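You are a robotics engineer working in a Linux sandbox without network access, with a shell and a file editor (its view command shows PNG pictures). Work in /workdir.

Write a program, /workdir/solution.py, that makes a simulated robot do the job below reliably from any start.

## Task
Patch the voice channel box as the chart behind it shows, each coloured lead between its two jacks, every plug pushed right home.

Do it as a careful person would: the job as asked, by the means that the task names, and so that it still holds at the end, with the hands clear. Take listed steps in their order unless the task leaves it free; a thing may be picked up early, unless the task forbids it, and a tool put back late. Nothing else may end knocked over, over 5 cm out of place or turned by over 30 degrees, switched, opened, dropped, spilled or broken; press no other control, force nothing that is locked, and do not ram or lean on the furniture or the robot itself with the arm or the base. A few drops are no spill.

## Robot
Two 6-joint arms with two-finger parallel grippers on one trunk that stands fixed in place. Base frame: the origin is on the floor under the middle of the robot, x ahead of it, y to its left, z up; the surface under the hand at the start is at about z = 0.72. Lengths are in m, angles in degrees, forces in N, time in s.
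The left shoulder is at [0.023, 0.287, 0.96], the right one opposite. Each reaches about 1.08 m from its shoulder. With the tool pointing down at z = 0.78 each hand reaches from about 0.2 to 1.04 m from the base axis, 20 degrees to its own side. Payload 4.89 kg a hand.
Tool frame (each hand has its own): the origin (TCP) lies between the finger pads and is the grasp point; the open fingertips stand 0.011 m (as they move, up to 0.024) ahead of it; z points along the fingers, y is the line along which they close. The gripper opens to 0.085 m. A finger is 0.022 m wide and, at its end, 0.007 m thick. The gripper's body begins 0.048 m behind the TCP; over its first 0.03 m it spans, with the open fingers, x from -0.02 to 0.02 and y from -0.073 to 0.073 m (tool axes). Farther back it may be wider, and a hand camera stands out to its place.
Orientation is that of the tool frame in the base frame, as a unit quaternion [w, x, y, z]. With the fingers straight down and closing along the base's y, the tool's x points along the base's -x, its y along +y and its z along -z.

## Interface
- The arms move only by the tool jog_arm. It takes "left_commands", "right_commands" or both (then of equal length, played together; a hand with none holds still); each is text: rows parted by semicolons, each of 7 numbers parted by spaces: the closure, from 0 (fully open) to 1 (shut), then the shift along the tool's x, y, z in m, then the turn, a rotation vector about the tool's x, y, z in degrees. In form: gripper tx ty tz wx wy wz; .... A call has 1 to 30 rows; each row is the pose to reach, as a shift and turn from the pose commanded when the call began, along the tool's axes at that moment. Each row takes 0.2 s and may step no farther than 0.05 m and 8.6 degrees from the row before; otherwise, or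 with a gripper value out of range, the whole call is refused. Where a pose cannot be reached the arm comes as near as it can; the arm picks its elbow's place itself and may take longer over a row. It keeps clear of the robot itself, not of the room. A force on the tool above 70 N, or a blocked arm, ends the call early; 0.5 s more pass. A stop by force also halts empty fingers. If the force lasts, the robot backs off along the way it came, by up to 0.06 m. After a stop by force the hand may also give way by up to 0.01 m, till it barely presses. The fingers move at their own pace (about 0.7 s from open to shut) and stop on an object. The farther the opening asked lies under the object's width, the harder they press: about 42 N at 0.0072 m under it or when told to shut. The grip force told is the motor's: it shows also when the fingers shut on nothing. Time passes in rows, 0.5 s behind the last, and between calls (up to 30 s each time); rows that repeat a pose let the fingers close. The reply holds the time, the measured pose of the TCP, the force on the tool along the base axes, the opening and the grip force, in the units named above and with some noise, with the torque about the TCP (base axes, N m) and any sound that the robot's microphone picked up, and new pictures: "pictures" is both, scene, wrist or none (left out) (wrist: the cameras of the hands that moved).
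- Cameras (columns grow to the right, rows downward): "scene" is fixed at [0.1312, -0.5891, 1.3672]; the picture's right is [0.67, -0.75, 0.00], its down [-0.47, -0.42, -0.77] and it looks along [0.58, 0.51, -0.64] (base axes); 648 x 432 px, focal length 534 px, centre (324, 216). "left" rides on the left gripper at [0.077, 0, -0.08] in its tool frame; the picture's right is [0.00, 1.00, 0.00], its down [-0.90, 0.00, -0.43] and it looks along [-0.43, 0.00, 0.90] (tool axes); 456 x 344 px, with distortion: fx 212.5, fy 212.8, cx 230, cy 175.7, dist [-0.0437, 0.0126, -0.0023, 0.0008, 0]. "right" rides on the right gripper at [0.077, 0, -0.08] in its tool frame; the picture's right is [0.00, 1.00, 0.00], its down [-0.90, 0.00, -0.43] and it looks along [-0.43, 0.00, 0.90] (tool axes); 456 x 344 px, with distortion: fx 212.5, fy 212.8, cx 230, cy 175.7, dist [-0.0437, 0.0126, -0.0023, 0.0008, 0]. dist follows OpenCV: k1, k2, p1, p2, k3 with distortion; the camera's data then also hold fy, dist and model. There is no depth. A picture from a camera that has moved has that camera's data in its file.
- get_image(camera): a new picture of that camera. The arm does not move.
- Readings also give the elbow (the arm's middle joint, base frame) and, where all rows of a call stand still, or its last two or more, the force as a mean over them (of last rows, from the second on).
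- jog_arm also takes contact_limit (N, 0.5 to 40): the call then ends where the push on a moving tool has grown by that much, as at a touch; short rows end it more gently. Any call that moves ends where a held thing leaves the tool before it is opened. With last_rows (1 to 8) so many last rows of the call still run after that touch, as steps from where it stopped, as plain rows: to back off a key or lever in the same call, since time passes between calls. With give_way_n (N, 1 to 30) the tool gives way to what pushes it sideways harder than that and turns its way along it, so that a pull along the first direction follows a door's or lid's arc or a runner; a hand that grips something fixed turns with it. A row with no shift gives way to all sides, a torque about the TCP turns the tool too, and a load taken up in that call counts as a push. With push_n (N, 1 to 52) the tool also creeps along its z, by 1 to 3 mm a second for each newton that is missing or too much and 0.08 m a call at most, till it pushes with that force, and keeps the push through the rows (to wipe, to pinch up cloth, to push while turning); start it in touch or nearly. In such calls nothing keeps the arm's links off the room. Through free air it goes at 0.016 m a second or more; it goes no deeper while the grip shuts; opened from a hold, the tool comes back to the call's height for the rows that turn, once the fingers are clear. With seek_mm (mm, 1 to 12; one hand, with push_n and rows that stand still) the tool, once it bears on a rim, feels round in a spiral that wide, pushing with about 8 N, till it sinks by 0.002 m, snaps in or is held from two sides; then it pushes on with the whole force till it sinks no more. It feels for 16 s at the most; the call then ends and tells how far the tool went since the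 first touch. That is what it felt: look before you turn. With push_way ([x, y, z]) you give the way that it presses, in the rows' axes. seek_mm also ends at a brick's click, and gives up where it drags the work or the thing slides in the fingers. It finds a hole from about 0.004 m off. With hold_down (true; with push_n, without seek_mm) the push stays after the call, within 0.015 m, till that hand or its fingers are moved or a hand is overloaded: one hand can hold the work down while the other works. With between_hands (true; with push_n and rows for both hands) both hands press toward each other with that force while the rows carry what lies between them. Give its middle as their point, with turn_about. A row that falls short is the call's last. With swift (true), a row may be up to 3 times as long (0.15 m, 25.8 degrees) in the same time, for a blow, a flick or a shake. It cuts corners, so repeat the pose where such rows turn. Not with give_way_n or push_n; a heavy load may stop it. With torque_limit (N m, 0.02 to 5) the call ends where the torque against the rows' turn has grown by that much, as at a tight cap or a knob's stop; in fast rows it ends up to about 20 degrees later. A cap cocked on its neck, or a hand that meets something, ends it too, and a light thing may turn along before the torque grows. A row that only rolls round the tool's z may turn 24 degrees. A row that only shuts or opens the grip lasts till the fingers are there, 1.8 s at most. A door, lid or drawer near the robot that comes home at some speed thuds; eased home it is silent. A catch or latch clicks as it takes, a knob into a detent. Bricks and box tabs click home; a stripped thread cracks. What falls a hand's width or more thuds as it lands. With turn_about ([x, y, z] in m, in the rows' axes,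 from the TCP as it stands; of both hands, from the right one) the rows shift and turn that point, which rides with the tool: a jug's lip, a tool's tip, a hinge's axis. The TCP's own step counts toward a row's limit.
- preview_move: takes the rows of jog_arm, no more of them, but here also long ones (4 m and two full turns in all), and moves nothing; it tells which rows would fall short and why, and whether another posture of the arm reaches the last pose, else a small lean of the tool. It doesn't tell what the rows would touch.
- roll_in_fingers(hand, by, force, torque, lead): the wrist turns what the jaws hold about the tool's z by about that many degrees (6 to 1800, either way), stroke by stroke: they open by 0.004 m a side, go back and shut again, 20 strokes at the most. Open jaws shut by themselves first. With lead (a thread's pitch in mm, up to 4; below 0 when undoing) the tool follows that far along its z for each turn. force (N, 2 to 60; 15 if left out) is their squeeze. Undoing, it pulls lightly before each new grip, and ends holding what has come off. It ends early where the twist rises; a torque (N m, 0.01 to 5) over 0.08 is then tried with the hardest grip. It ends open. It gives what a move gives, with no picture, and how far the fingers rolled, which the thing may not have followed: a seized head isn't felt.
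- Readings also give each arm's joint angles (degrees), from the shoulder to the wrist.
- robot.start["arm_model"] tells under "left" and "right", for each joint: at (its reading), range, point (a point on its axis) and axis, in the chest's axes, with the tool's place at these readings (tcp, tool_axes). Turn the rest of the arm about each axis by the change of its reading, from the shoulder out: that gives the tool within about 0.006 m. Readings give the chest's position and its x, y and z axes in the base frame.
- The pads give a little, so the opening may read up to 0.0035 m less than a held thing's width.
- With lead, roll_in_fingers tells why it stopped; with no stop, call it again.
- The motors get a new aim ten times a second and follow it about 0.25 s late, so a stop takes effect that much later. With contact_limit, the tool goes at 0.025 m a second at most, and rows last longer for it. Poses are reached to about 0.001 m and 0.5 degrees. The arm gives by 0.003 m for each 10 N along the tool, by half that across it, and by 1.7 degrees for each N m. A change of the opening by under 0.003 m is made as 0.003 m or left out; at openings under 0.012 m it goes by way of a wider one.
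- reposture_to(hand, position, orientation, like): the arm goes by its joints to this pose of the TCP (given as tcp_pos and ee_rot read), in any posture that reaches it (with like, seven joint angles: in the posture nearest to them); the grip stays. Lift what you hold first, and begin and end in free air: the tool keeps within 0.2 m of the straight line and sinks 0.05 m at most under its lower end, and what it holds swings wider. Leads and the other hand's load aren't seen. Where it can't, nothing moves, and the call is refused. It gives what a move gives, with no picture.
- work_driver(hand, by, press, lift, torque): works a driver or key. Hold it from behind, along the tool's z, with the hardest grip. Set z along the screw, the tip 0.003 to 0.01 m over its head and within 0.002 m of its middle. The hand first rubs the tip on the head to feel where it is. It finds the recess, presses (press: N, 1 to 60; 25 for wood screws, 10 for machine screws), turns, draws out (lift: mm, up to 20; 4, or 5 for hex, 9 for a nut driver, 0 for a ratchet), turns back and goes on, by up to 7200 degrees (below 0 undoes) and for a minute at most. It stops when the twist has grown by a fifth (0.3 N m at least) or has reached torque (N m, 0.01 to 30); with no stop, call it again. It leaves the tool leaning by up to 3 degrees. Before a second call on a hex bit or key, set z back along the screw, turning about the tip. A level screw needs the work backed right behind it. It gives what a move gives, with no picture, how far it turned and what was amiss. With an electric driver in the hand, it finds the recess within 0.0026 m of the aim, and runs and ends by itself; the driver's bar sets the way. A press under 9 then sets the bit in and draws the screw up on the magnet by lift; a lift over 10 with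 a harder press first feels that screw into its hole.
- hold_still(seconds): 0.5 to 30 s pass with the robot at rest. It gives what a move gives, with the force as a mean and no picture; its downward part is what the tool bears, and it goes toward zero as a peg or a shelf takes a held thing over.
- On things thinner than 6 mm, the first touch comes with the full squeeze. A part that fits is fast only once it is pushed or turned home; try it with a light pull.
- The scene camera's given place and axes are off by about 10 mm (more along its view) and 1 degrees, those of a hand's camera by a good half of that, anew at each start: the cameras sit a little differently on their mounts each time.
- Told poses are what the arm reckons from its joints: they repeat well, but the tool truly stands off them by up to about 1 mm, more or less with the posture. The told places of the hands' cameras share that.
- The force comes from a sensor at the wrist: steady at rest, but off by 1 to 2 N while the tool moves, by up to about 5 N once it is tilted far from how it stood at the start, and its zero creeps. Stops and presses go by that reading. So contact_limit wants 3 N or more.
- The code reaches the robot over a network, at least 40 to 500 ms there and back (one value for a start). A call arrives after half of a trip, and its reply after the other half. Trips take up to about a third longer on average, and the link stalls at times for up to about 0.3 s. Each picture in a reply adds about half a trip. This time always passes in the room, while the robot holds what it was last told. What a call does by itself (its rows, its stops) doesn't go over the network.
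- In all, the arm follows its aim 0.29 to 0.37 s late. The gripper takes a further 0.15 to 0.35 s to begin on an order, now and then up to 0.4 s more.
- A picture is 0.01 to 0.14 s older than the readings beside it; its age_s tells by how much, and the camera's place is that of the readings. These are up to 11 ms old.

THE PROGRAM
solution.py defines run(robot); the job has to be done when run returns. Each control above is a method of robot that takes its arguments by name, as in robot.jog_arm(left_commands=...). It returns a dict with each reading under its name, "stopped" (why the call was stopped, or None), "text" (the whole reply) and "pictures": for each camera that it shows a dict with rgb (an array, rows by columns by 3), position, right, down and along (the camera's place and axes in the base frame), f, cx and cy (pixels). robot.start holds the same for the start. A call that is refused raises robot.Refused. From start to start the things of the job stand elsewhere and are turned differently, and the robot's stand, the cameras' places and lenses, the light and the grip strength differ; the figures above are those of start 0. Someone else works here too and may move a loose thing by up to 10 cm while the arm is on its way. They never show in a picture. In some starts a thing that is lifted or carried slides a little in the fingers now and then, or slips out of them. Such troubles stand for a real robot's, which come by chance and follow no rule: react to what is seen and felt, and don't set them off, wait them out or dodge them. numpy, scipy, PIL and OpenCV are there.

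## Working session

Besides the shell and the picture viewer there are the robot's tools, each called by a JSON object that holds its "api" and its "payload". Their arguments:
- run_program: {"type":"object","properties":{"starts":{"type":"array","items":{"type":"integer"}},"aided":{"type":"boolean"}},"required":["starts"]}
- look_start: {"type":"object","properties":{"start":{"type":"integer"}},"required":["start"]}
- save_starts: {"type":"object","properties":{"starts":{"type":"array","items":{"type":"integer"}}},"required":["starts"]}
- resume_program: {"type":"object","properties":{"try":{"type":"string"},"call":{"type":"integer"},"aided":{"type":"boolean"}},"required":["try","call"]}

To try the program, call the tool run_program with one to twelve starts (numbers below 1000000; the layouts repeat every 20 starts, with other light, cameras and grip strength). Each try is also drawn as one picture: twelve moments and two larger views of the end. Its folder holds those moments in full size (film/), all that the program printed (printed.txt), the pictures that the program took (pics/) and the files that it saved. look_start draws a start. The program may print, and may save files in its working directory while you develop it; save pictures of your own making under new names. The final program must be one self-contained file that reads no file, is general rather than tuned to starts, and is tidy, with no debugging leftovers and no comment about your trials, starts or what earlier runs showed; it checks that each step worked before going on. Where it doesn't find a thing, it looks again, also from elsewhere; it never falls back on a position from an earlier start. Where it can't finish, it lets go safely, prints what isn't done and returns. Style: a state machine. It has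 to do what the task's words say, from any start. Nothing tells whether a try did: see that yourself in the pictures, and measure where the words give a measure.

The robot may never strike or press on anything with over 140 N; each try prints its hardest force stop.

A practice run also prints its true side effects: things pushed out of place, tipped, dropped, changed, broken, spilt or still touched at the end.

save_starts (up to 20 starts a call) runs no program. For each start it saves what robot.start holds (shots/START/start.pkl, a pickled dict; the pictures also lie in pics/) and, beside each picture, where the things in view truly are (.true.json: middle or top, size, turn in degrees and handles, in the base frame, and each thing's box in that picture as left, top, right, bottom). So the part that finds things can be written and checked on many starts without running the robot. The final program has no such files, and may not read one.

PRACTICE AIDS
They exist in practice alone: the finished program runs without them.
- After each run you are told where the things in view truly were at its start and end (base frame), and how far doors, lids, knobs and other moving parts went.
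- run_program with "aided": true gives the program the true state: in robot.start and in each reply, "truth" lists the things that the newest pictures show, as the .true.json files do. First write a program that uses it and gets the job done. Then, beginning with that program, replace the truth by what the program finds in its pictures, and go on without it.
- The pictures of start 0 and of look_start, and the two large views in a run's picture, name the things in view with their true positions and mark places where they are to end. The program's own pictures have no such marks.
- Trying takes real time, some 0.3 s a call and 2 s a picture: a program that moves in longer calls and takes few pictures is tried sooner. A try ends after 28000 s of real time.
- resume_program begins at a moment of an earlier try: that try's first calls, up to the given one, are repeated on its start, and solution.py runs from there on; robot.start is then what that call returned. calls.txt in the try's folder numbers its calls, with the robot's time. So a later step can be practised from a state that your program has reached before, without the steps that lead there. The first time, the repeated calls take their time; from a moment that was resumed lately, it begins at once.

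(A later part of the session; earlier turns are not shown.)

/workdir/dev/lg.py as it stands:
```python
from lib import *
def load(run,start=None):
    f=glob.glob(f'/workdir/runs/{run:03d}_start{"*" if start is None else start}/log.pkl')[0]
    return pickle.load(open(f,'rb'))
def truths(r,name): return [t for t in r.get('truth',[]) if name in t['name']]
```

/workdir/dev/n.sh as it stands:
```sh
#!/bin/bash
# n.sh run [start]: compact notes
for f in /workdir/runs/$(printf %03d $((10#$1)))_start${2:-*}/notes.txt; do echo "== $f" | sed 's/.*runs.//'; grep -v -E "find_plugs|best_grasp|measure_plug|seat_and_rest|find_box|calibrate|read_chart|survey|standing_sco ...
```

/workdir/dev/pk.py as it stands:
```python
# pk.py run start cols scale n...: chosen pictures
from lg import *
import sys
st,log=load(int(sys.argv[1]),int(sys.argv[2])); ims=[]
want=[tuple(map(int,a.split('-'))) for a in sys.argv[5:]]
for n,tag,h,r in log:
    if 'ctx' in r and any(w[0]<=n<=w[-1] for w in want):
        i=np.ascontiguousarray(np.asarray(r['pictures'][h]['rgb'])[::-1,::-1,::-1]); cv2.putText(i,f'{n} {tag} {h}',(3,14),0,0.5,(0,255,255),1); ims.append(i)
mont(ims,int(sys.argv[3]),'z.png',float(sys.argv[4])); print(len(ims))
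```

{"api": "run_program", "payload": {"starts": [16,19,10], "aided": true}}

```text
start 16: the program ran to its end; ended at 3580 s after 1560 calls; force stops 0; side effects: none; picture: runs/047_start16/film.png
truly, at the start (base frame, m): red jumper lead middle [0.686, 0.248, 0.723]; red jumper plug middle [0.569, 0.25, 0.727], turned -115.0 degrees; red jumper plug middle [0.584, 0.283, 0.727], turned -115.0 degrees; yellow jumper lead middle [0.65, -0.114, 0.723]; yellow jumper plug middle [0.542, -0.089, 0.727], turned -66.0 degrees; yellow jumper plug middle [0.557, -0.122, 0.727], turned -66.0 degrees; white jumper lead middle [0.832, 0.446, 0.723]; white jumper plug middle [0.738, 0.378, 0.727], turned -63.0 degrees; white jumper plug middle [0.721, 0.41, 0.727], turned -63.0 degrees; blue jumper lead middle [0.84, -0.129, 0.723]; blue jumper plug middle [0.741, -0.095, 0.727], turned -91.0 degrees; blue jumper plug middle [0.741, -0.131, 0.727], turned -91.0 degrees; low diffuser block middle [0.635, 0.475, 0.747], turned -87.0 degrees; hinge post middle [0.501, -0.427, 0.741], turned -90.0 degrees; low diffuser block middle [0.71, 0.475, 0.747], turned -88.0 degrees; short diffuser block middle [0.635, 0.55, 0.735], turned -94.0 degrees
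truly, at the end (base frame, m): red jumper lead middle [0.745, 0.181, 0.8]; red jumper plug middle [0.785, 0.179, 0.772], turned -74.0 degrees; red jumper plug middle [0.73, 0.105, 0.776], turned -143.0 degrees; yellow jumper lead middle [0.741, 0.064, 0.827]; yellow jumper plug middle [0.722, 0.031, 0.79], turned 92.0 degrees; yellow jumper plug middle [0.76, 0.084, 0.773], turned 98.0 degrees; white jumper lead middle [0.741, 0.021, 0.793]; white jumper plug middle [0.759, 0.017, 0.772], turned -122.0 degrees; white jumper plug middle [0.724, 0.064, 0.772], turned 79.0 degrees; blue jumper lead middle [0.724, 0.049, 0.836]; blue jumper plug middle [0.765, 0.058, 0.772], turned -139.0 degrees; blue jumper plug middle [0.711, -0.017, 0.772], turned 38.0 degrees; voice channel box middle [0.767, 0.078, 0.743], turned -99.0 degrees; china door knob middle [0.42, -0.5, 0.733], turned -90.0 degrees; frame thumb nut middle [0.42, -0.565, 0.727], turned -90.0 degrees; low diffuser block middle [0.635, 0.475, 0.747], turned -87.0 degrees
Traceback (most recent call last):
  File "solution.py", line 1753, in run
    state = state()
  File "solution.py", line 1574, in make_way
    self.jack = [jack for jack in self.wiring[self.colour] if jack in self.room.seated][-1]
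                ~~~~~~~~~~~~~~~~~~~~~~~~~~~~~~~~~~~~~~~~~~~~~~~~~~~~~~~~~~~~~~~~~~~~~~~^^^^
IndexError: list index out of range

proud r[0, 4] y[18, 1] home 5 t 3580 locate 19 stage 4 regrip 10 reach_in 11 twist 2 sweep 2 back_out 1 measure_box 1 unplug 1 put_down 1

start 19: the program ran to its end; ended at 2450 s after 1054 calls; force stops 0; side effects: none; picture: runs/047_start19/film.png
truly, at the start (base frame, m): red jumper lead middle [0.589, 0.258, 0.723]; red jumper plug middle [0.501, 0.182, 0.727], turned -58.0 degrees; red jumper plug middle [0.482, 0.212, 0.727], turned -58.0 degrees; yellow jumper lead middle [0.735, -0.321, 0.723]; yellow jumper plug middle [0.619, -0.307, 0.727], turned -88.0 degrees; yellow jumper plug middle [0.62, -0.343, 0.727], turned -88.0 degrees; white jumper lead middle [0.807, 0.304, 0.723]; white jumper plug middle [0.707, 0.315, 0.727], turned -116.0 degrees; white jumper plug middle [0.723, 0.347, 0.727], turned -116.0 degrees; blue jumper lead middle [0.612, -0.157, 0.723]; blue jumper plug middle [0.496, -0.138, 0.727], turned -85.0 degrees; blue jumper plug middle [0.499, -0.173, 0.727], turned -85.0 degrees; tall diffuser block middle [0.735, 0.425, 0.772], turned -94.0 degrees; voice channel box middle [0.668, 0.013, 0.743], turned -70.0 degrees; low diffuser block middle [0.66, 0.425, 0.747], turned -88.0 degrees; low diffuser block middle [0.585, 0.425, 0.747], turned -87.0 degrees
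truly, at the end (base frame, m): red jumper lead middle [0.619, 0.101, 0.802]; red jumper plug middle [0.635, 0.11, 0.772], turned -64.0 degrees; red jumper plug middle [0.624, 0.018, 0.772], turned -159.0 degrees; yellow jumper lead middle [0.658, -0.013, 0.802]; yellow jumper plug middle [0.663, 0.033, 0.772], turned -116.0 degrees; yellow jumper plug middle [0.652, -0.059, 0.772], turned 155.0 degrees; white jumper lead middle [0.66, -0.069, 0.812]; white jumper plug middle [0.692, -0.044, 0.772], turned -106.0 degrees; white jumper plug middle [0.638, -0.02, 0.772], turned 64.0 degrees; blue jumper lead middle [0.689, -0.051, 0.801]; blue jumper plug middle [0.667, -0.097, 0.772], turned 14.0 degrees; blue jumper plug middle [0.678, -0.006, 0.772], turned -26.0 degrees; china door knob middle [0.37, -0.55, 0.733], turned -90.0 degrees; frame thumb nut middle [0.37, -0.615, 0.727], turned -90.0 degrees; hinge post middle [0.451, -0.477, 0.741], turned -90.0 degrees; door plinth middle [0.495, -0.645, 0.74], turned -90.0 degrees
proud home 8 t 2450 locate 10 regrip 12 sweep 4 stage 2 reach_in 6 twist 3

start 10: the program ran to its end; ended at 4066 s after 1698 calls; force stops 0; side effects: none; picture: runs/047_start10/film.png
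truly, at the start (base frame, m): red jumper lead middle [0.771, 0.202, 0.723]; red jumper plug middle [0.657, 0.175, 0.727], turned -86.0 degrees; red jumper plug middle [0.655, 0.211, 0.727], turned -86.0 degrees; yellow jumper lead middle [0.839, -0.295, 0.723]; yellow jumper plug middle [0.738, -0.24, 0.727], turned -88.0 degrees; yellow jumper plug middle [0.739, -0.276, 0.727], turned -88.0 degrees; white jumper lead middle [0.764, 0.306, 0.723]; white jumper plug middle [0.656, 0.262, 0.727], turned -77.0 degrees; white jumper plug middle [0.648, 0.297, 0.727], turned -77.0 degrees; blue jumper lead middle [0.616, -0.279, 0.723]; blue jumper plug middle [0.54, -0.191, 0.727], turned -130.0 degrees; blue jumper plug middle [0.517, -0.218, 0.727], turned -130.0 degrees; bell dome middle [0.68, -0.535, 0.729], turned -90.0 degrees; hinge post middle [0.501, -0.527, 0.741], turned -90.0 degrees; low diffuser block middle [0.635, 0.375, 0.747], turned -87.0 degrees; locking pin middle [0.675, -0.61, 0.745], turned -90.0 degrees
truly, at the end (base frame, m): red jumper lead middle [0.731, -0.006, 0.856]; red jumper plug middle [0.694, -0.022, 0.771], turned -40.0 degrees; red jumper plug middle [0.727, 0.064, 0.772], turned -81.0 degrees; yellow jumper lead middle [0.717, -0.064, 0.814]; yellow jumper plug middle [0.702, -0.104, 0.772], turned -39.0 degrees; yellow jumper plug middle [0.736, -0.018, 0.772], turned -106.0 degrees; white jumper lead middle [0.71, -0.127, 0.847]; white jumper plug middle [0.698, -0.063, 0.772], turned -40.0 degrees; white jumper plug middle [0.744, -0.099, 0.772], turned 78.0 degrees; blue jumper lead middle [0.761, -0.131, 0.807]; blue jumper plug middle [0.74, -0.059, 0.772], turned -124.0 degrees; blue jumper plug middle [0.707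, -0.144, 0.772], turned -87.0 degrees; china door knob middle [0.42, -0.6, 0.733], turned -90.0 degrees; hinge post middle [0.501, -0.527, 0.741], turned -90.0 degrees; frame thumb nut middle [0.42, -0.665, 0.727], turned -90.0 degrees; door plinth middle [0.545, -0.695, 0.74], turned -90.0 degrees
proud r[-1, 0] home 8 t 4066 locate 22 stage 9 regrip 11 reach_in 8 twist 3 sweep 4 back_out 2 put_down 1 unplug 1
```

```bash
cd /workdir/dev; ./n.sh 47 16 | grep -v "line_up\|carry\|missed\|enter \|let_go" | cut -c1-190
```

```text
047_start16/notes.txt
[34] locate blue O3 
[55] stage blue O3 
[73] locate blue O3 
[109] push blue O3 true 0.7 -0.1 26.5 tilt 1 pitch 46
[121] ! push left [0.7533, 0.0793, 0.7963] F [0.3, -1.8, 12.5] o132 lim None snap 
[123] steps 11:4 12:6 15:3 17:4 17:6 18:9 19:12 20:13 20:16 26:9 28:9 30:10S 30:16S -> release
[123] release blue O3 true 1.4 -0.7 6.5 tilt 0 pitch 46
[130] locate blue I5 
[158] stage blue I5 
[162] ! stage left [0.5929, 0.0939, 1.1121] F [3.6, -1.1, -3.1] o135 lim 3.5 r27 contact
[176] locate blue I5 
[209] push blue I5 true 0.4 -1.2 26.5 tilt 0 pitch 46
[221] ! push left [0.6911, -0.0065, 0.796] F [-4.6, -0.2, 10.1] o132 lim None snap 
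[223] steps 10:3 11:5 14:3 17:3 18:5 18:8 19:10 20:13 20:15 26:9 27:9 29:9S 30:15S -> release
[223] release blue I5 true 0.4 -1.2 6.5 tilt 1 pitch 46
[230] locate white O4 
[251] stage white O4 
[268] locate white O4 
[307] push white O4 true 1.8 -1.5 26.5 tilt 1 pitch 46
[320] ! push left [0.7417, 0.0351, 0.7949] F [-5.6, 1.3, 13.0] o132 lim None snap 
[322] steps 11:3 12:5 13:7 16:4 18:6 18:9 18:12 19:15 19:17 20:20 20:22 27:20 31:12S 31:17S -> release
[322] release white O4 true 1.2 -0.6 6.5 tilt 1 pitch 46
[329] locate white I3 
[364] push white I3 true 3.0 -1.5 26.5 tilt 3 pitch 42
[376] steps 9:6 10:9 11:10 11:13 12:16 14:18 14:20 16:22 17:23 18:25 19:26 -> regrip
[376] regrip white I3 true 0.9 -0.8 16.5 tilt 1 pitch 42
[378] grip_standing white I3 true 0.9 -0.8 16.5 tilt 1 pitch 45
[380] push white I3 true 0.9 -0.8 16.5 tilt 0 pitch 45
[387] ! push left [0.7048, 0.0746, 0.7969] F [-4.3, 1.0, 10.1] o141 lim None snap 
[389] steps 19:5 19:7 19:11 20:14 25:10 27:9 29:9S 30:13S -> regrip
[389] regrip white I3 true 0.9 -0.8 6.5 tilt 1 pitch 45
[391] grip_standing white I3 true 0.9 -0.8 6.5 tilt 1 pitch 45
[392] make_way white I3 
[397] reach_in blue I5 
[402] grip_standing blue I5 true 0.4 -1.2 6.5 tilt 0 pitch 45
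[403] twist blue I5 
[410] swing 40 40 0.0213 true -0.5 -1.2 6.5 tilt 0 pitch 45
[412] ! twist left [0.6913, -0.0174, 0.7961] F [-5.9, 1.2, 0.2] o135 lim 6 r5 contact
[412] swing -40 6 0.0135 true 0.1 -0.3 6.5 tilt 1 pitch 45
[419] swing 40 7 0.0207 true -0.5 -1.2 6.5 tilt 0 pitch 45
[421] ! twist left [0.6924, -0.0171, 0.7961] F [-4.8, 0.5, 1.2] o132 lim 6 r4 contact
[421] swing -40 5 0.0132 true 0.1 -0.3 6.5 tilt 2 pitch 45
[428] swing 40 5 0.0207 true -0.5 -1.2 6.5 tilt 0 pitch 45
[430] ! twist left [0.6913, -0.0165, 0.796] F [-4.9, 0.2, 0.9] o132 lim 6 r3 the held thing left the tool
[430] swing -40 7 0.0132 true -0.3 -1.2 6.5 tilt 1 pitch 45
[437] swing 40 7 0.0216 true -0.5 -1.2 6.5 tilt 0 pitch 45
[444] swing -40 80 0.0132 true 0.3 -0.0 6.5 tilt 1 pitch 45
[451] swing 40 80 0.0207 true -0.5 -1.2 6.5 tilt 1 pitch 45
[458] swing -1 41 0.0135 true 0.4 -1.2 6.5 tilt 1 pitch 45
[465] swing 0 1 0.0213 true 0.4 -1.2 6.5 tilt 1 pitch 45
[465] release blue I5 true 0.4 -1.2 6.5 tilt 1 pitch 45
[472] reach_in white I3 
[478] grip_standing white I3 true 0.9 -0.8 10.5 tilt 0 pitch 45
[480] push white I3 true 0.9 -0.8 10.5 tilt 1 pitch 45
[491] steps 22:4 22:7 23:9 25:9 27:10 27:14 27:17 27:20 27:24 28:26 -> regrip
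[491] regrip white I3 true 0.9 -0.8 6.5 tilt 0 pitch 45
[493] grip_standing white I3 true 0.9 -0.8 6.5 tilt 0 pitch 45
[495] push white I3 true 0.9 -0.8 6.5 tilt 0 pitch 45
[503] steps 25:4 25:8 25:12 25:15 25:19 26:23 26:26 -> regrip
[503] regrip white I3 true 0.9 -0.8 5.5 tilt 0 pitch 45
[505] grip_standing white I3 true 0.9 -0.8 6.5 tilt 0 pitch 45
[506] sweep white I3 
[507] ! sweep left [0.7042, 0.0743, 0.837] F [-3.4, 0.1, 0.4] o141 lim 35 pop 
[509] cord_cover white 0.020
[509] cord_cover blue 0.000
[511] ! sweep left [0.7039, 0.0685, 0.8309] F [-3.1, 0.0, 2.0] o141 lim 4 r7 contact
[523] push white I3 true 0.9 -0.8 26.5 tilt 1 pitch 45
[536] ! push left [0.7054, 0.0739, 0.8003] F [-4.0, 2.1, 12.3] o135 lim None snap 
[538] steps 10:3 12:5 15:4 17:4 18:6 18:8 19:10 20:12 20:15 25:10 27:10 29:10 30:11S 31:17S -> release
[538] release white I3 true 0.9 -0.8 6.5 tilt 1 pitch 46
[545] locate yellow O2 
[620] back_out yellow O2 true -5.7 0.4 41.5 tilt 24 pitch 46
[622] stage yellow O2 
[639] locate yellow O2 
[676] push yellow O2 true 1.4 0.4 25.5 tilt 0 pitch 46
[687] ! push left [0.7622, 0.1203, 0.7976] F [0.8, -0.9, 12.1] o132 lim None snap 
[689] steps 10:5 14:3 15:3 17:4 17:7 18:10 19:12 19:15 24:9 25:10 28:10S 29:14S -> release
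[689] release yellow O2 true 1.4 0.4 6.5 tilt 0 pitch 46
[697] locate yellow I4 
[727] push yellow I4 true 0.1 -0.6 26.5 tilt 1 pitch 46
[740] ! push left [0.6981, 0.0339, 0.7967] F [-3.8, 2.3, 15.3] o144 lim None snap 
[742] steps 10:4 13:5 15:3 17:4 17:7 18:9 19:11 19:13 23:15 25:10 27:11 28:12 29:14S 30:21S -> regrip
[742] regrip yellow I4 true 1.2 -1.4 6.5 tilt 1 pitch 45
[744] grip_standing yellow I4 true 0.2 -1.6 6.5 tilt 0 pitch 45
[745] make_way yellow I4 
[750] reach_in yellow I4 
[755] grip_standing yellow I4 true 1.2 -1.4 11.5 tilt 1 pitch 45
[756] twist yellow I4 
[762] swing 40 34 0.0213 true 0.6 -0.9 11.5 tilt 1 pitch 45
[768] swing -40 61 0.0132 true 0.3 -0.5 10.5 tilt 0 pitch 45
[774] swing 40 56 0.0213 true 0.7 -0.9 10.5 tilt 1 pitch 45
[776] ! twist left [0.6978, 0.0228, 0.8042] F [-5.7, -0.5, 0.2] o132 lim 6 r2 contact
[776] swing -40 0 0.0132 true 0.4 -1.8 10.5 tilt 1 pitch 45
[779] swing 40 3 0.0207 true 0.7 -0.9 10.5 tilt 1 pitch 45
[781] ! twist left [0.697, 0.0261, 0.8044] F [-4.4, -1.3, 1.1] o129 lim 6 r7 contact
[781] swing -40 12 0.0129 true -0.3 -1.6 10.5 tilt 1 pitch 45
[786] swing 40 13 0.0207 true 0.6 -0.9 10.5 tilt 1 pitch 45
[793] swing -34 67 0.0135 true 1.8 -0.5 10.5 tilt 1 pitch 45
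[800] swing 0 33 0.0216 true 1.0 -0.4 10.5 tilt 1 pitch 45
[800] release yellow I4 true 1.0 -0.4 10.5 tilt 1 pitch 45
[806] reach_in yellow I4 
[812] grip_standing yellow I4 true 1.0 -0.4 10.5 tilt 1 pitch 45
[814] push yellow I4 true 0.1 -0.6 9.5 tilt 1 pitch 45
[821] ! push left [0.6978, 0.0336, 0.7987] F [-4.3, 1.3, 2.0] o135 lim None r2 the held thing left the tool
[823] steps 22:4 22:8 22:10 26:10 26:11 26:15 27:1 27:7 -> regrip
[823] regrip yellow I4 true 0.1 -0.6 6.5 tilt 1 pitch 45
[825] grip_standing yellow I4 true -0.1 0.4 6.5 tilt 0 pitch 45
[827] push yellow I4 true 0.1 -0.6 6.5 tilt 1 pitch 45
[834] ! push left [0.6977, 0.034, 0.7999] F [-3.5, 0.3, 2.0] o132 lim None r3 the held thing left the tool
[835] steps 25:4 25:7 25:11 25:15 25:18 26:21 26:25 -> regrip
[835] regrip yellow I4 true 0.1 -0.6 6.5 tilt 0 pitch 45
[837] grip_standing yellow I4 true -0.1 0.4 6.5 tilt 1 pitch 45
[838] sweep yellow I4 
[839] ! sweep left [0.6988, 0.036, 0.8262] F [0.4, 3.6, -23.3] o135 lim 35 pop 
[839] release yellow I4 true 2.7 1.9 25.5 tilt 3 pitch 43
[845] measure_box yellow I4 
[849] reach_in yellow I4 
[856] ! reach_in left [0.6909, 0.0298, 0.8082] F [-4.1, 0.7, 0.0] o252 lim 8 r8 contact
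[856] release yellow I4 true 1.7 7.0 24.8 tilt 2 pitch 45
[862] reach_in yellow I4 
[867] ! reach_in left [0.6928, 0.0421, 0.8133] F [-0.7, 1.1, -0.1] o249 lim 8 r6 contact
[867] release yellow I4 true -1.5 7.1 24.8 tilt 2 pitch 45
[870] ! release left [0.6578, 0.0662, 0.8407] F [-0.1, -2.7, 1.5] o207 lim 4 r7 contact
[878] reach_in yellow I4 
[883] ! reach_in left [0.6959, 0.0188, 0.8059] F [-7.2, -0.1, 0.4] o252 lim 8 r9 contact
[883] release yellow I4 true 4.5 5.7 24.8 tilt 2 pitch 45
[890] reach_in yellow I4 
[896] ! reach_in left [0.6913, 0.0297, 0.8084] F [-3.5, 0.5, 0.0] o249 lim 8 r8 contact
[896] release yellow I4 true 2.7 7.2 24.8 tilt 3 pitch 45
[902] reach_in yellow I4 
[907] ! reach_in left [0.6907, 0.0396, 0.8124] F [-1.1, 0.4, 0.5] o255 lim 8 r6 contact
[907] release yellow I4 true 0.0 7.7 24.8 tilt 3 pitch 45
[913] reach_in yellow I4 
[918] grip_standing yellow I4 true 4.9 5.9 24.8 tilt 3 pitch 45
[920] push yellow I4 true 5.1 5.8 24.8 tilt 3 pitch 45
[935] steps 21:4 22:7 22:10 27:10 29:4 30:4 32:5 33:7 33:9 34:13 34:17 34:20 34:23 35:27 -> regrip
[935] regrip yellow I4 true 6.7 4.5 24.8 tilt 7 pitch 45
[937] ! regrip left [0.6935, 0.0184, 0.7949] F [-7.4, -0.3, 2.5] o216 lim 8 r3 contact
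[937] grip_standing yellow I4 true 6.7 4.5 24.8 tilt 7 pitch 45
[938] release yellow I4 true 6.7 4.5 24.8 tilt 7 pitch 45
[945] locate yellow I4 
[1021] locate yellow I4 
[1081] locate yellow I4 
[1141] reach_in yellow O2 
[1146] grip_standing yellow O2 true 2.0 -1.0 6.8 tilt 0 pitch 45
[1147] unplug yellow O2 true 2.0 -1.0 6.8 tilt 0 pitch 45
[1148] ! unplug left [0.7529, 0.1074, 0.8352] F [-1.9, -0.9, 0.0] o144 lim 35 pop 
[1152] put_down yellow O2 
[1155] ! put_down left [0.7541, 0.1069, 0.8208] F [1.2, -1.3, 2.2] o132 lim 5 r20 contact
[1161] locate yellow O2 
[1243] locate yellow O2 
[1333] locate yellow O2 
[1349] give_up_grasp yellow O2 
[1354] locate yellow O2 
[1426] locate red O0 
[1471] push red O0 true 0.1 -1.8 25.8 tilt 1 pitch 56
[1483] ! push left [0.7635, 0.1743, 0.793] F [-6.1, 0.7, 9.1] o132 lim None snap 
[1485] steps 11:4 14:4 15:3 16:4 16:7 17:10 18:13 19:15 20:18 25:11 27:9 29:9S 30:16S -> release
[1485] release red O0 true 0.1 -1.8 6.8 tilt 1 pitch 56
[1493] locate red I2 
[1527] push red I2 true 0.1 -1.3 26.8 tilt 2 pitch 51
[1539] steps 10:5 11:8 12:9 16:6 17:7 17:11 18:14 18:18 18:23 20:24 21:25 -> regrip
[1539] regrip red I2 true 1.1 -1.1 15.8 tilt 1 pitch 51
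[1541] grip_standing red I2 true 1.1 -1.1 15.8 tilt 1 pitch 45
[1543] push red I2 true 1.1 -1.1 15.8 tilt 1 pitch 45
[1550] ! push left [0.7097, 0.1094, 0.7944] F [-2.6, -1.7, 10.2] o132 lim None snap 
[1552] steps 22:4 22:8 23:10 26:9 27:9 29:10 31:10S 32:16S -> regrip
[1552] regrip red I2 true 1.1 -1.1 6.8 tilt 0 pitch 45
[1554] grip_standing red I2 true 1.1 -1.1 6.8 tilt 0 pitch 45
[1555] make_way red I2 
Traceback (most recent call last):
 File "solution.py", line 1753, in run
 state = state()
 File "solution.py", line 1574, in make_way
 self.jack = [jack for jack in self.wiring[self.colour] if jack in self.room.seated][-1]
 ~~~~~~~~~~~~~~~~~~~~~~~~~~~~~~~~~~~~~~~~~~~~~~~~~~~~~~~~~~~~~~~~~~~~~~~^^^^
IndexError: list index out of range
```

```bash
cd /workdir/dev; for s in 19 10; do ./n.sh 47 $s | grep "steps\|swing\|cord_cover\|! \(twist\|sweep\|rel\|withd\|make\|take\|carry\|reach\)\|back_out\|put_down\|unplug\|give_up\|stage .* $" | cut -c1-150; done; rm -f z.png; python3 pk.py 47 16 4 0.9 812-850 920 945-950
```

```text
[83] steps 11:2 12:4 15:3 16:3 18:5 19:8 20:10 21:14 25:10 27:9 29:9 30:9S 31:17S -> release
[139] steps 11:2 12:5 16:3 17:3 18:4 19:7 19:10 20:12 20:15 26:9 28:9 30:9S 31:15S -> release
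[207] steps 11:3 12:5 14:5 17:4 18:5 18:8 18:11 19:13 20:14 21:18 26:13 28:14 28:16 28:19 28:21 29:24 30:27 -> regrip
[220] steps 25:4 25:8 25:11 25:14 25:18 25:21 26:23 26:26 -> regrip
[226] cord_cover blue 0.285
[226] cord_cover white 0.020
[228] ! sweep left [0.6713, -0.0446, 0.8281] F [1.9, 0.5, 1.1] o132 lim 4 r10 contact
[232] ! sweep left [0.6437, -0.0259, 0.831] F [1.3, 0.0, 3.3] o132 lim 4 r13 contact
[254] steps 11:3 12:5 15:4 17:3 18:6 18:8 19:11 20:13 20:16 25:10 27:10 29:10S 30:15S -> release
[287] stage white I3 
[352] steps 10:6 11:8 12:10 13:12 16:9 17:11 18:13 18:18 19:21 20:21 21:25 21:27 -> regrip
[366] steps 21:4 21:8 21:12 21:16 25:10 27:11 29:11 31:11S 32:18S -> regrip
[389] swing 40 40 0.0213 true 0.4 -1.2 5.9 tilt 0 pitch 45
[396] swing -40 80 0.0132 true 1.3 0.1 5.9 tilt 1 pitch 45
[403] swing 40 80 0.0213 true 0.4 -1.2 5.9 tilt 1 pitch 45
[410] swing -20 60 0.0141 true 0.3 -0.3 5.9 tilt 1 pitch 45
[417] swing 0 21 0.0204 true 1.1 -0.7 5.9 tilt 1 pitch 45
[444] steps 22:4 22:8 23:9 25:9 27:9 27:12 28:16 28:20 28:24 28:28 -> regrip
[456] steps 25:4 26:8 26:10 26:14 26:17 26:22 26:26 -> regrip
[460] ! sweep left [0.6197, -0.0259, 0.8364] F [1.7, 0.8, 0.1] o132 lim 35 pop 
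[462] cord_cover blue 0.000
[462] cord_cover white 0.020
[464] ! sweep left [0.6174, -0.0212, 0.8315] F [1.7, 1.1, 1.4] o132 lim 4 r7 contact
[490] steps 11:4 11:5 15:4 17:4 17:7 18:9 19:12 20:15 24:10 26:10 28:10 30:10S 30:17S -> release
[520] stage yellow O2 
[606] steps 11:4 12:7 15:4 17:5 18:8 18:11 19:12 20:14 25:11 27:10 28:10 30:11S 30:18S -> release
[658] steps 10:4 11:6 14:3 16:4 17:6 18:7 18:11 19:14 24:10 26:9 27:9 29:9S 30:16S -> regrip
[665] ! make_way left [0.5654, -0.0902, 0.8419] F [3.0, 2.3, 0.6] o204 lim 4 r14 contact
[683] swing 40 33 0.0204 true 0.2 -1.6 10.9 tilt 0 pitch 45
[689] swing -40 61 0.0144 true 0.4 -0.8 10.9 tilt 1 pitch 45
[695] swing 40 56 0.0207 true -0.4 -0.8 10.9 tilt 1 pitch 45
[701] swing -40 57 0.0141 true 0.5 -0.7 10.9 tilt 1 pitch 45
[707] swing 40 57 0.0207 true -0.4 -0.8 10.9 tilt 1 pitch 45
[714] swing 6 22 0.0132 true -0.1 -0.9 10.9 tilt 1 pitch 45
[721] swing 0 6 0.0213 true 0.0 -0.9 10.9 tilt 1 pitch 45
[748] steps 22:4 22:8 23:10 24:12 25:15 25:17 28:15 28:19 28:23 28:26 -> regrip
[761] steps 25:4 25:8 25:11 25:15 25:19 26:22 26:25 26:28 -> regrip
[765] ! sweep left [0.6329, -0.0647, 0.8374] F [1.4, 1.2, 0.1] o132 lim 35 pop 
[767] cord_cover blue 0.000
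[767] cord_cover yellow 0.000
[767] cord_cover white 0.020
[769] ! sweep left [0.6353, -0.0703, 0.8319] F [1.6, 1.3, 2.3] o132 lim 4 r6 contact
[771] ! sweep left [0.6227, -0.0598, 0.8351] F [1.3, 1.5, 3.9] o132 lim 4 r6 contact
[795] steps 11:4 11:6 14:4 16:4 18:5 18:8 19:10 20:13 20:16 25:10 28:10 30:10S 31:15S -> release
[853] steps 11:4 12:6 16:3 17:3 18:7 19:10 19:13 20:15 24:9 27:9 29:9S 30:15S -> release
[909] steps 11:3 12:5 15:3 17:3 17:5 18:8 19:10 20:13 20:15 26:9 27:10 28:11 30:12S 30:20S -> regrip
[928] swing 40 27 0.0213 true -0.3 -0.8 5.9 tilt 0 pitch 45
[934] swing -40 56 0.0144 true 0.5 -0.7 5.9 tilt 1 pitch 45
[940] swing 40 57 0.0207 true -0.4 -0.8 5.9 tilt 0 pitch 45
[946] swing -40 57 0.0135 true 0.5 -0.7 5.9 tilt 1 pitch 45
[952] swing 40 57 0.0213 true -0.4 -0.8 5.9 tilt 0 pitch 45
[959] swing 1 28 0.0132 true 0.0 -0.9 5.9 tilt 1 pitch 45
[966] swing 0 0 0.0213 true 0.0 -0.9 5.9 tilt 1 pitch 45
[992] steps 22:4 22:8 25:9 27:9 27:11 27:15 28:20 28:23 28:25 29:28 -> regrip
[1004] steps 25:4 25:8 26:13 26:17 26:20 26:23 26:27 -> regrip
[1008] ! sweep left [0.6055, 0.0119, 0.8365] F [1.7, 1.7, 0.6] o132 lim 35 pop 
[1010] cord_cover blue 0.000
[1010] cord_cover red 0.000
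[1010] cord_cover yellow 0.000
[1010] cord_cover white 0.020
[1012] ! sweep left [0.6025, 0.0178, 0.8316] F [2.1, 1.5, 2.1] o132 lim 4 r7 contact
[1038] steps 10:3 11:6 15:4 17:3 18:6 18:9 19:11 20:14 24:10 26:10 28:10 30:10S 30:18S -> release
[85] steps 10:5 11:7 14:6 16:4 16:6 16:10 17:13 18:15 19:16 24:13 26:11 28:12 30:13S 30:20S -> release
[140] steps 9:5 10:6 13:6 15:5 16:8 16:11 17:13 18:15 19:16 24:13 26:11 28:11 30:10S 31:17S -> release
[172] stage white O4 
[249] steps 10:5 14:4 16:3 16:6 17:9 18:11 19:13 23:10 25:10 27:10 29:10S 29:16S -> release
[286] stage white I3 
[350] steps 10:4 11:5 15:3 17:4 17:6 18:10 18:12 19:15 24:12 26:9 28:9 29:10S 30:16S -> regrip
[372] swing 40 40 0.0216 true 0.6 -1.3 6.2 tilt 1 pitch 45
[379] swing -40 80 0.0137 true 1.3 0.4 6.2 tilt 1 pitch 45
[386] swing 40 79 0.0212 true 0.6 -1.2 6.2 tilt 1 pitch 45
[393] swing -21 60 0.0141 true 1.4 -0.1 6.2 tilt 1 pitch 45
[400] swing 0 20 0.0208 true 1.3 -0.6 6.2 tilt 1 pitch 45
[430] steps 22:4 22:8 24:9 26:8 27:9 27:12 27:16 27:19 27:22 28:24 34:21 34:21 34:25 36:26 -> regrip
[448] steps 25:4 25:8 25:11 25:15 25:18 25:20 27:22 27:24 29:24 31:24 36:20 36:23 36:27 -> regrip
[452] ! sweep left [0.6781, -0.065, 0.8365] F [1.4, 0.3, 0.1] o132 lim 35 pop 
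[454] cord_cover blue 0.000
[454] cord_cover white 0.020
[456] ! sweep left [0.679, -0.0707, 0.8313] F [0.7, 0.2, 0.1] o132 lim 4 r8 contact
[485] steps 11:4 12:6 15:4 17:4 17:6 18:9 19:12 19:14 20:17 24:13 27:11 29:11S 30:15S -> release
[517] stage yellow O2 
[577] back_out yellow O2 true -14.8 0.3 35.2 tilt 7 pitch 47
[579] stage yellow O2 
[667] back_out yellow O2 true -2.4 0.4 41.2 tilt 9 pitch 37
[669] stage yellow O2 
[747] steps 10:5 13:4 15:3 16:6 16:8 17:10 18:13 18:15 24:10 26:9 28:9S 28:16S -> release
[779] ! take right [0.6818, -0.2059, 0.7651] F [-1.2, 1.1, 0.3] o lim 8 r4 the held thing left the tool
[781] ! withdraw right [0.6831, -0.2083, 0.7708] F [-0.1, -3.1, 2.6] o248 lim 4 r3 contact
[783] ! withdraw right [0.6827, -0.2085, 0.767] F [-0.7, -2.5, 2.2] o248 lim 4 r3 contact
[785] ! withdraw right [0.6823, -0.2081, 0.767] F [-0.5, -2.6, 3.2] o248 lim 4 r2 contact
[787] ! withdraw right [0.682, -0.208, 0.7662] F [-0.1, -3.0, 2.4] o248 lim 4 r3 contact
[789] ! withdraw right [0.6819, -0.2081, 0.7668] F [-0.7, -2.9, 2.7] o248 lim 4 r2 contact
[824] stage yellow I4 
[888] steps 11:5 11:7 15:3 16:4 17:6 18:9 18:11 19:14 24:12 26:10 28:10S 29:13S -> regrip
[908] swing 40 33 0.0212 true 0.2 -0.4 10.2 tilt 0 pitch 45
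[914] swing -40 61 0.0141 true 0.5 -0.1 10.2 tilt 0 pitch 45
[920] swing 40 57 0.0208 true 0.2 -0.4 10.2 tilt 0 pitch 45
[926] swing -40 57 0.0132 true 0.5 -0.1 10.2 tilt 0 pitch 45
[932] swing 40 57 0.0212 true 0.2 -0.4 10.2 tilt 0 pitch 45
[939] swing 7 22 0.0141 true 0.3 -0.3 10.2 tilt 1 pitch 45
[946] swing 0 7 0.0208 true 0.4 -0.3 10.2 tilt 1 pitch 45
[972] steps 22:4 22:7 23:9 25:9 27:10 27:12 27:16 27:20 27:23 28:27 -> regrip
[990] steps 25:3 25:7 25:10 25:14 25:16 26:19 26:22 28:23 32:21 32:24 33:25 36:24 36:27 -> regrip
[994] ! sweep left [0.6817, -0.1055, 0.8361] F [0.9, -0.2, 0.7] o132 lim 35 pop 
[996] cord_cover yellow 0.000
[996] cord_cover blue 0.000
[996] cord_cover white 0.020
[998] ! sweep left [0.6814, -0.0994, 0.8309] F [1.5, 0.2, 1.2] o132 lim 4 r7 contact
[1024] steps 11:3 11:4 15:3 17:3 18:6 18:8 19:10 19:13 20:15 26:10 27:9 30:9S 30:15S -> release
[1055] stage red O0 
[1122] steps 10:3 11:5 14:3 16:3 17:5 17:8 18:11 19:13 19:16 20:19 25:13 27:13 30:11S 30:17S -> release
[1154] stage red I2 
[1216] steps 10:4 13:4 15:4 16:5 16:9 17:9 18:12 19:15 24:11 26:9 27:9 29:10S 30:17S -> regrip
[1235] swing 40 27 0.0212 true 0.2 -0.4 6.2 tilt 0 pitch 45
[1241] swing -40 56 0.0145 true 0.5 -0.1 6.2 tilt 0 pitch 45
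[1247] swing 40 57 0.0212 true 0.2 -0.4 6.2 tilt 0 pitch 45
[1253] swing -40 57 0.0137 true 0.5 -0.1 6.2 tilt 1 pitch 45
[1259] swing 40 57 0.0204 true 0.2 -0.4 6.2 tilt 1 pitch 45
[1266] swing 1 27 0.0137 true 0.4 -0.3 6.2 tilt 1 pitch 45
[1273] swing 0 1 0.0216 true 0.4 -0.3 6.2 tilt 1 pitch 45
[1303] steps 21:4 21:8 23:9 24:10 26:11 27:13 27:16 28:19 30:19 31:20 33:20 34:21 35:22 36:25 -> regrip
[1320] steps 25:4 25:8 25:12 25:15 26:19 27:21 29:23 29:23 31:23 33:24 34:24 36:25 -> regrip
[1324] ! sweep left [0.6743, -0.0244, 0.836] F [2.3, -1.1, 1.2] o036 lim 35 pop 
[1362] stage red I2 
[1365] put_down red I2 
[1548] unplug red O0 true 0.3 0.3 7.2 tilt 0 pitch 45
[1549] ! unplug left [0.7147, 0.0488, 0.8354] F [1.4, -1.4, 0.8] o141 lim 35 pop 
[1577] steps 11:3 12:4 16:3 17:3 18:4 19:8 20:10 20:13 21:15 22:18 26:13 29:11 31:10S 32:16S -> release
[1635] steps 10:5 11:6 14:4 17:4 17:6 17:10 17:13 19:13 20:16 24:14 25:13 26:15 26:17 27:19 29:21S -> regrip
[1648] steps 26:4 26:7 28:10 28:12 28:16 28:19 28:23 28:27 -> regrip
[1652] ! sweep left [0.6745, -0.0243, 0.8363] F [2.5, -0.9, 0.1] o132 lim 35 pop 
[1654] cord_cover yellow 0.083
[1654] cord_cover blue 0.000
[1654] cord_cover white 0.020
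[1654] cord_cover red 0.000
[1656] ! sweep left [0.6744, -0.0298, 0.8306] F [3.3, -0.9, 1.3] o132 lim 4 r8 contact
[1682] steps 11:4 12:6 15:4 18:4 18:6 19:9 19:11 20:13 20:15 25:10 28:10 30:10S 30:16S -> release
9
```

View /workdir/dev/z.png

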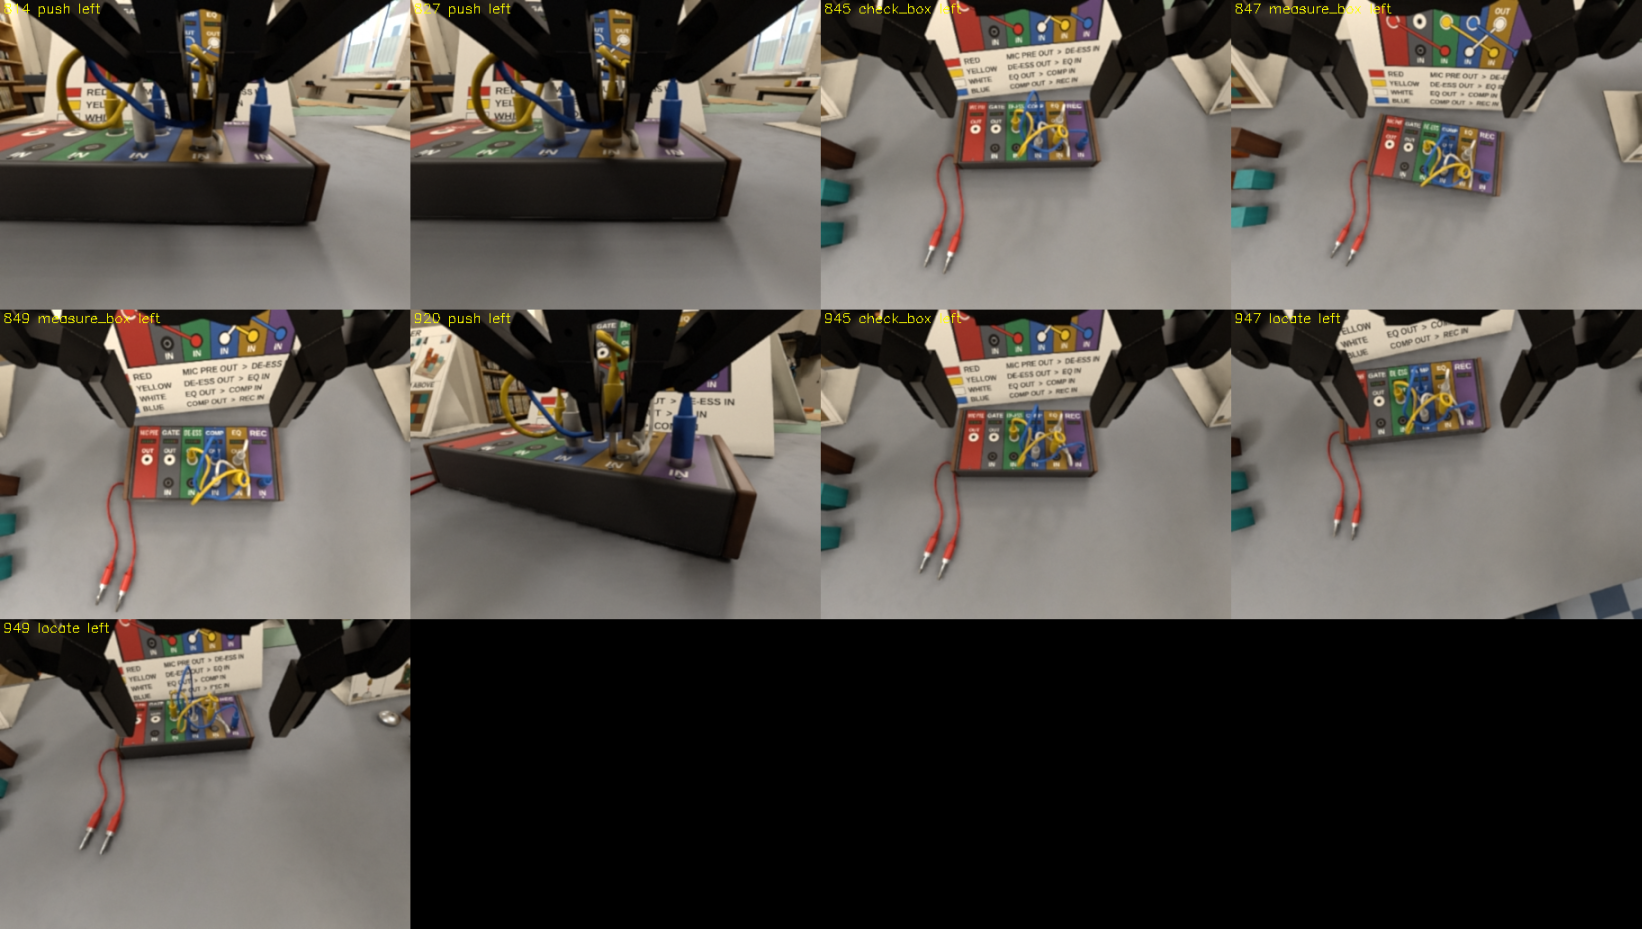

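```bash
cd /workdir/dev; f(){ awk -v a=$2 -v b=$3 '{n=substr($1,2)+0} n>=a && n<=b' ../runs/047_start$1/notes.txt | grep -v 'find_box\|find_plugs' | sed 's/.*best_grasp.*->/  ->/' | cut -c1-170; echo; }; f 10 530 580; f 10 610 668; f 10 765 781;  f 16 560 621; rm -f z.png; python3 pk.py 47 10 4 0.9 545-577 640-667 772-780
```

```text
[534 1313s] locate yellow ('OUT', 2) 
  -> left (0.514,-0.043,0.726 b-142 e0 s0.85) pitch -45 yaw 38 direct True merit 1.79
[552 1348s]     measure_plug 3 (0.512,-0.044,0.726 b-141 e0 s0.85) err along 1.0 side -0.5 up 0.5 rise 0
[558 1366s] carry yellow ('OUT', 2) 
[558 1366s]     seat_and_rest turn -20 rest (0.548,-0.152,0.726 b-144 e0 s0.00) rel 50
[567 1406s] line_up yellow ('OUT', 2) 
[569 1413s] enter yellow ('OUT', 2) true -14.8 0.4 101.2 tilt 4 pitch 45
[571 1419s]     missed [ 0.5  0.  -8.6] true -13.5 -0.3 35.2 tilt 5 pitch 46
[574 1424s]     missed [-1.5  0.  -8. ] true -13.5 -0.4 35.2 tilt 4 pitch 44
[577 1427s] back_out yellow ('OUT', 2) true -14.8 0.3 35.2 tilt 7 pitch 47
[579 1438s] stage yellow ('OUT', 2) 

[614 1533s]     measure_plug 3 (0.498,-0.039,0.726 b-168 e0 s0.82) err along -2.8 side 2.3 up 0.5 rise 0
  -> left (0.498,-0.039,0.726 b-168 e0 s0.82) pitch -45 yaw 12 direct True merit 1.75
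[625 1560s]     measure_plug 3 (0.499,-0.038,0.726 b-168 e0 s0.83) err along -2.1 side 2.6 up 0.5 rise 0
[631 1578s] carry yellow ('OUT', 2) 
[631 1578s]     seat_and_rest turn -20 rest (0.548,-0.152,0.726 b-144 e0 s0.00) rel 50
[640 1617s] line_up yellow ('OUT', 2) 
[642 1624s] enter yellow ('OUT', 2) true -12.8 0.9 110.2 tilt 1 pitch 45
[644 1631s]     missed [ 0.5  0.  -1.7] true 0.8 0.2 37.2 tilt 1 pitch 46
[647 1637s]     missed [-3.5  0.  -0.4] true -1.2 -0.3 36.2 tilt 5 pitch 41
[650 1643s]     missed [ 5.   0.  -2.8] true -11.6 0.1 35.2 tilt 5 pitch 51
[653 1649s]     missed [-1.5  0.  -1.1] true -0.2 -0.1 37.2 tilt 2 pitch 44
[656 1656s]     missed [-6.   0.   0.5] true -1.2 -0.3 35.2 tilt 8 pitch 38
[659 1662s]     missed [-8.   0.   0.7] true -2.1 -0.6 35.2 tilt 10 pitch 36
[662 1668s]     missed [-6.5 -1.   0.6] true -2.1 -0.6 35.2 tilt 8 pitch 38
[665 1674s]     missed [-6.5  1.   0.6] true -1.4 0.6 35.2 tilt 9 pitch 38
[667 1676s] back_out yellow ('OUT', 2) true -2.4 0.4 41.2 tilt 9 pitch 37

  -> right (0.662,-0.184,0.726 b-51 e0 s0.91) pitch 15 yaw 129 direct False merit -0.38
[773 1946s]     measure_plug 3 (0.660,-0.181,0.726 b-50 e0 s0.92) err along 3.8 side -0.6 up 0.5 rise 0
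[779 1960s]   ! take right [0.6818, -0.2059, 0.7651] F [-1.2, 1.1, 0.3] open 0.0 lim 8  stopped in row 4 (right hand): the held thing left the tool
[779 1960s] let_go yellow ('IN', 4) 
[781 1964s]   ! withdraw right [0.6831, -0.2083, 0.7708] F [-0.1, -3.1, 2.6] open 0.0248 lim 4  stopped in row 3 (right hand): contact

[564 1320s]     measure_plug 3 (0.555,-0.084,0.726 b-154 e0 s0.93) err along 0.0 side -0.9 up 0.5 rise 0
  -> right (0.555,-0.084,0.726 b-154 e0 s0.93) pitch -35 yaw 26 direct True merit 1.40
[578 1343s]     measure_plug 3 (0.554,-0.084,0.726 b-155 e0 s0.93) err along -0.1 side -0.9 up 0.5 rise 0
[584 1360s] carry yellow ('OUT', 2) 
[584 1360s]     seat_and_rest turn 45 rest (0.560,0.191,0.726 b158 e0 s0.00) rel -57
[593 1401s] line_up yellow ('OUT', 2) 
[595 1408s] enter yellow ('OUT', 2) true -2.6 -0.5 109.5 tilt 8 pitch 55
[597 1416s]     missed [0.5 0.  0.5] true -4.0 -0.7 35.5 tilt 12 pitch 56
[600 1422s]     missed [-2.   0.   0.9] true -4.0 -0.7 34.5 tilt 15 pitch 53
[603 1428s]     missed [ 4.5  0.  -0.2] true -1.8 -1.1 35.5 tilt 7 pitch 61
[606 1435s]     missed [-5.   0.   1.7] true -4.8 -0.2 34.5 tilt 18 pitch 49
[609 1442s]     missed [-7.5  0.   2.7] true -5.4 -1.0 33.5 tilt 21 pitch 47
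[612 1448s]     missed [-9.   0.   3.3] true -6.2 -0.4 33.5 tilt 24 pitch 45
[615 1454s]     missed [-8.  -1.   2.9] true -5.4 -1.0 33.5 tilt 22 pitch 46
[618 1461s]     missed [-8.   1.   3.3] true -5.7 0.4 33.5 tilt 23 pitch 46
[620 1462s] back_out yellow ('OUT', 2) true -5.7 0.4 41.5 tilt 24 pitch 46

8
```

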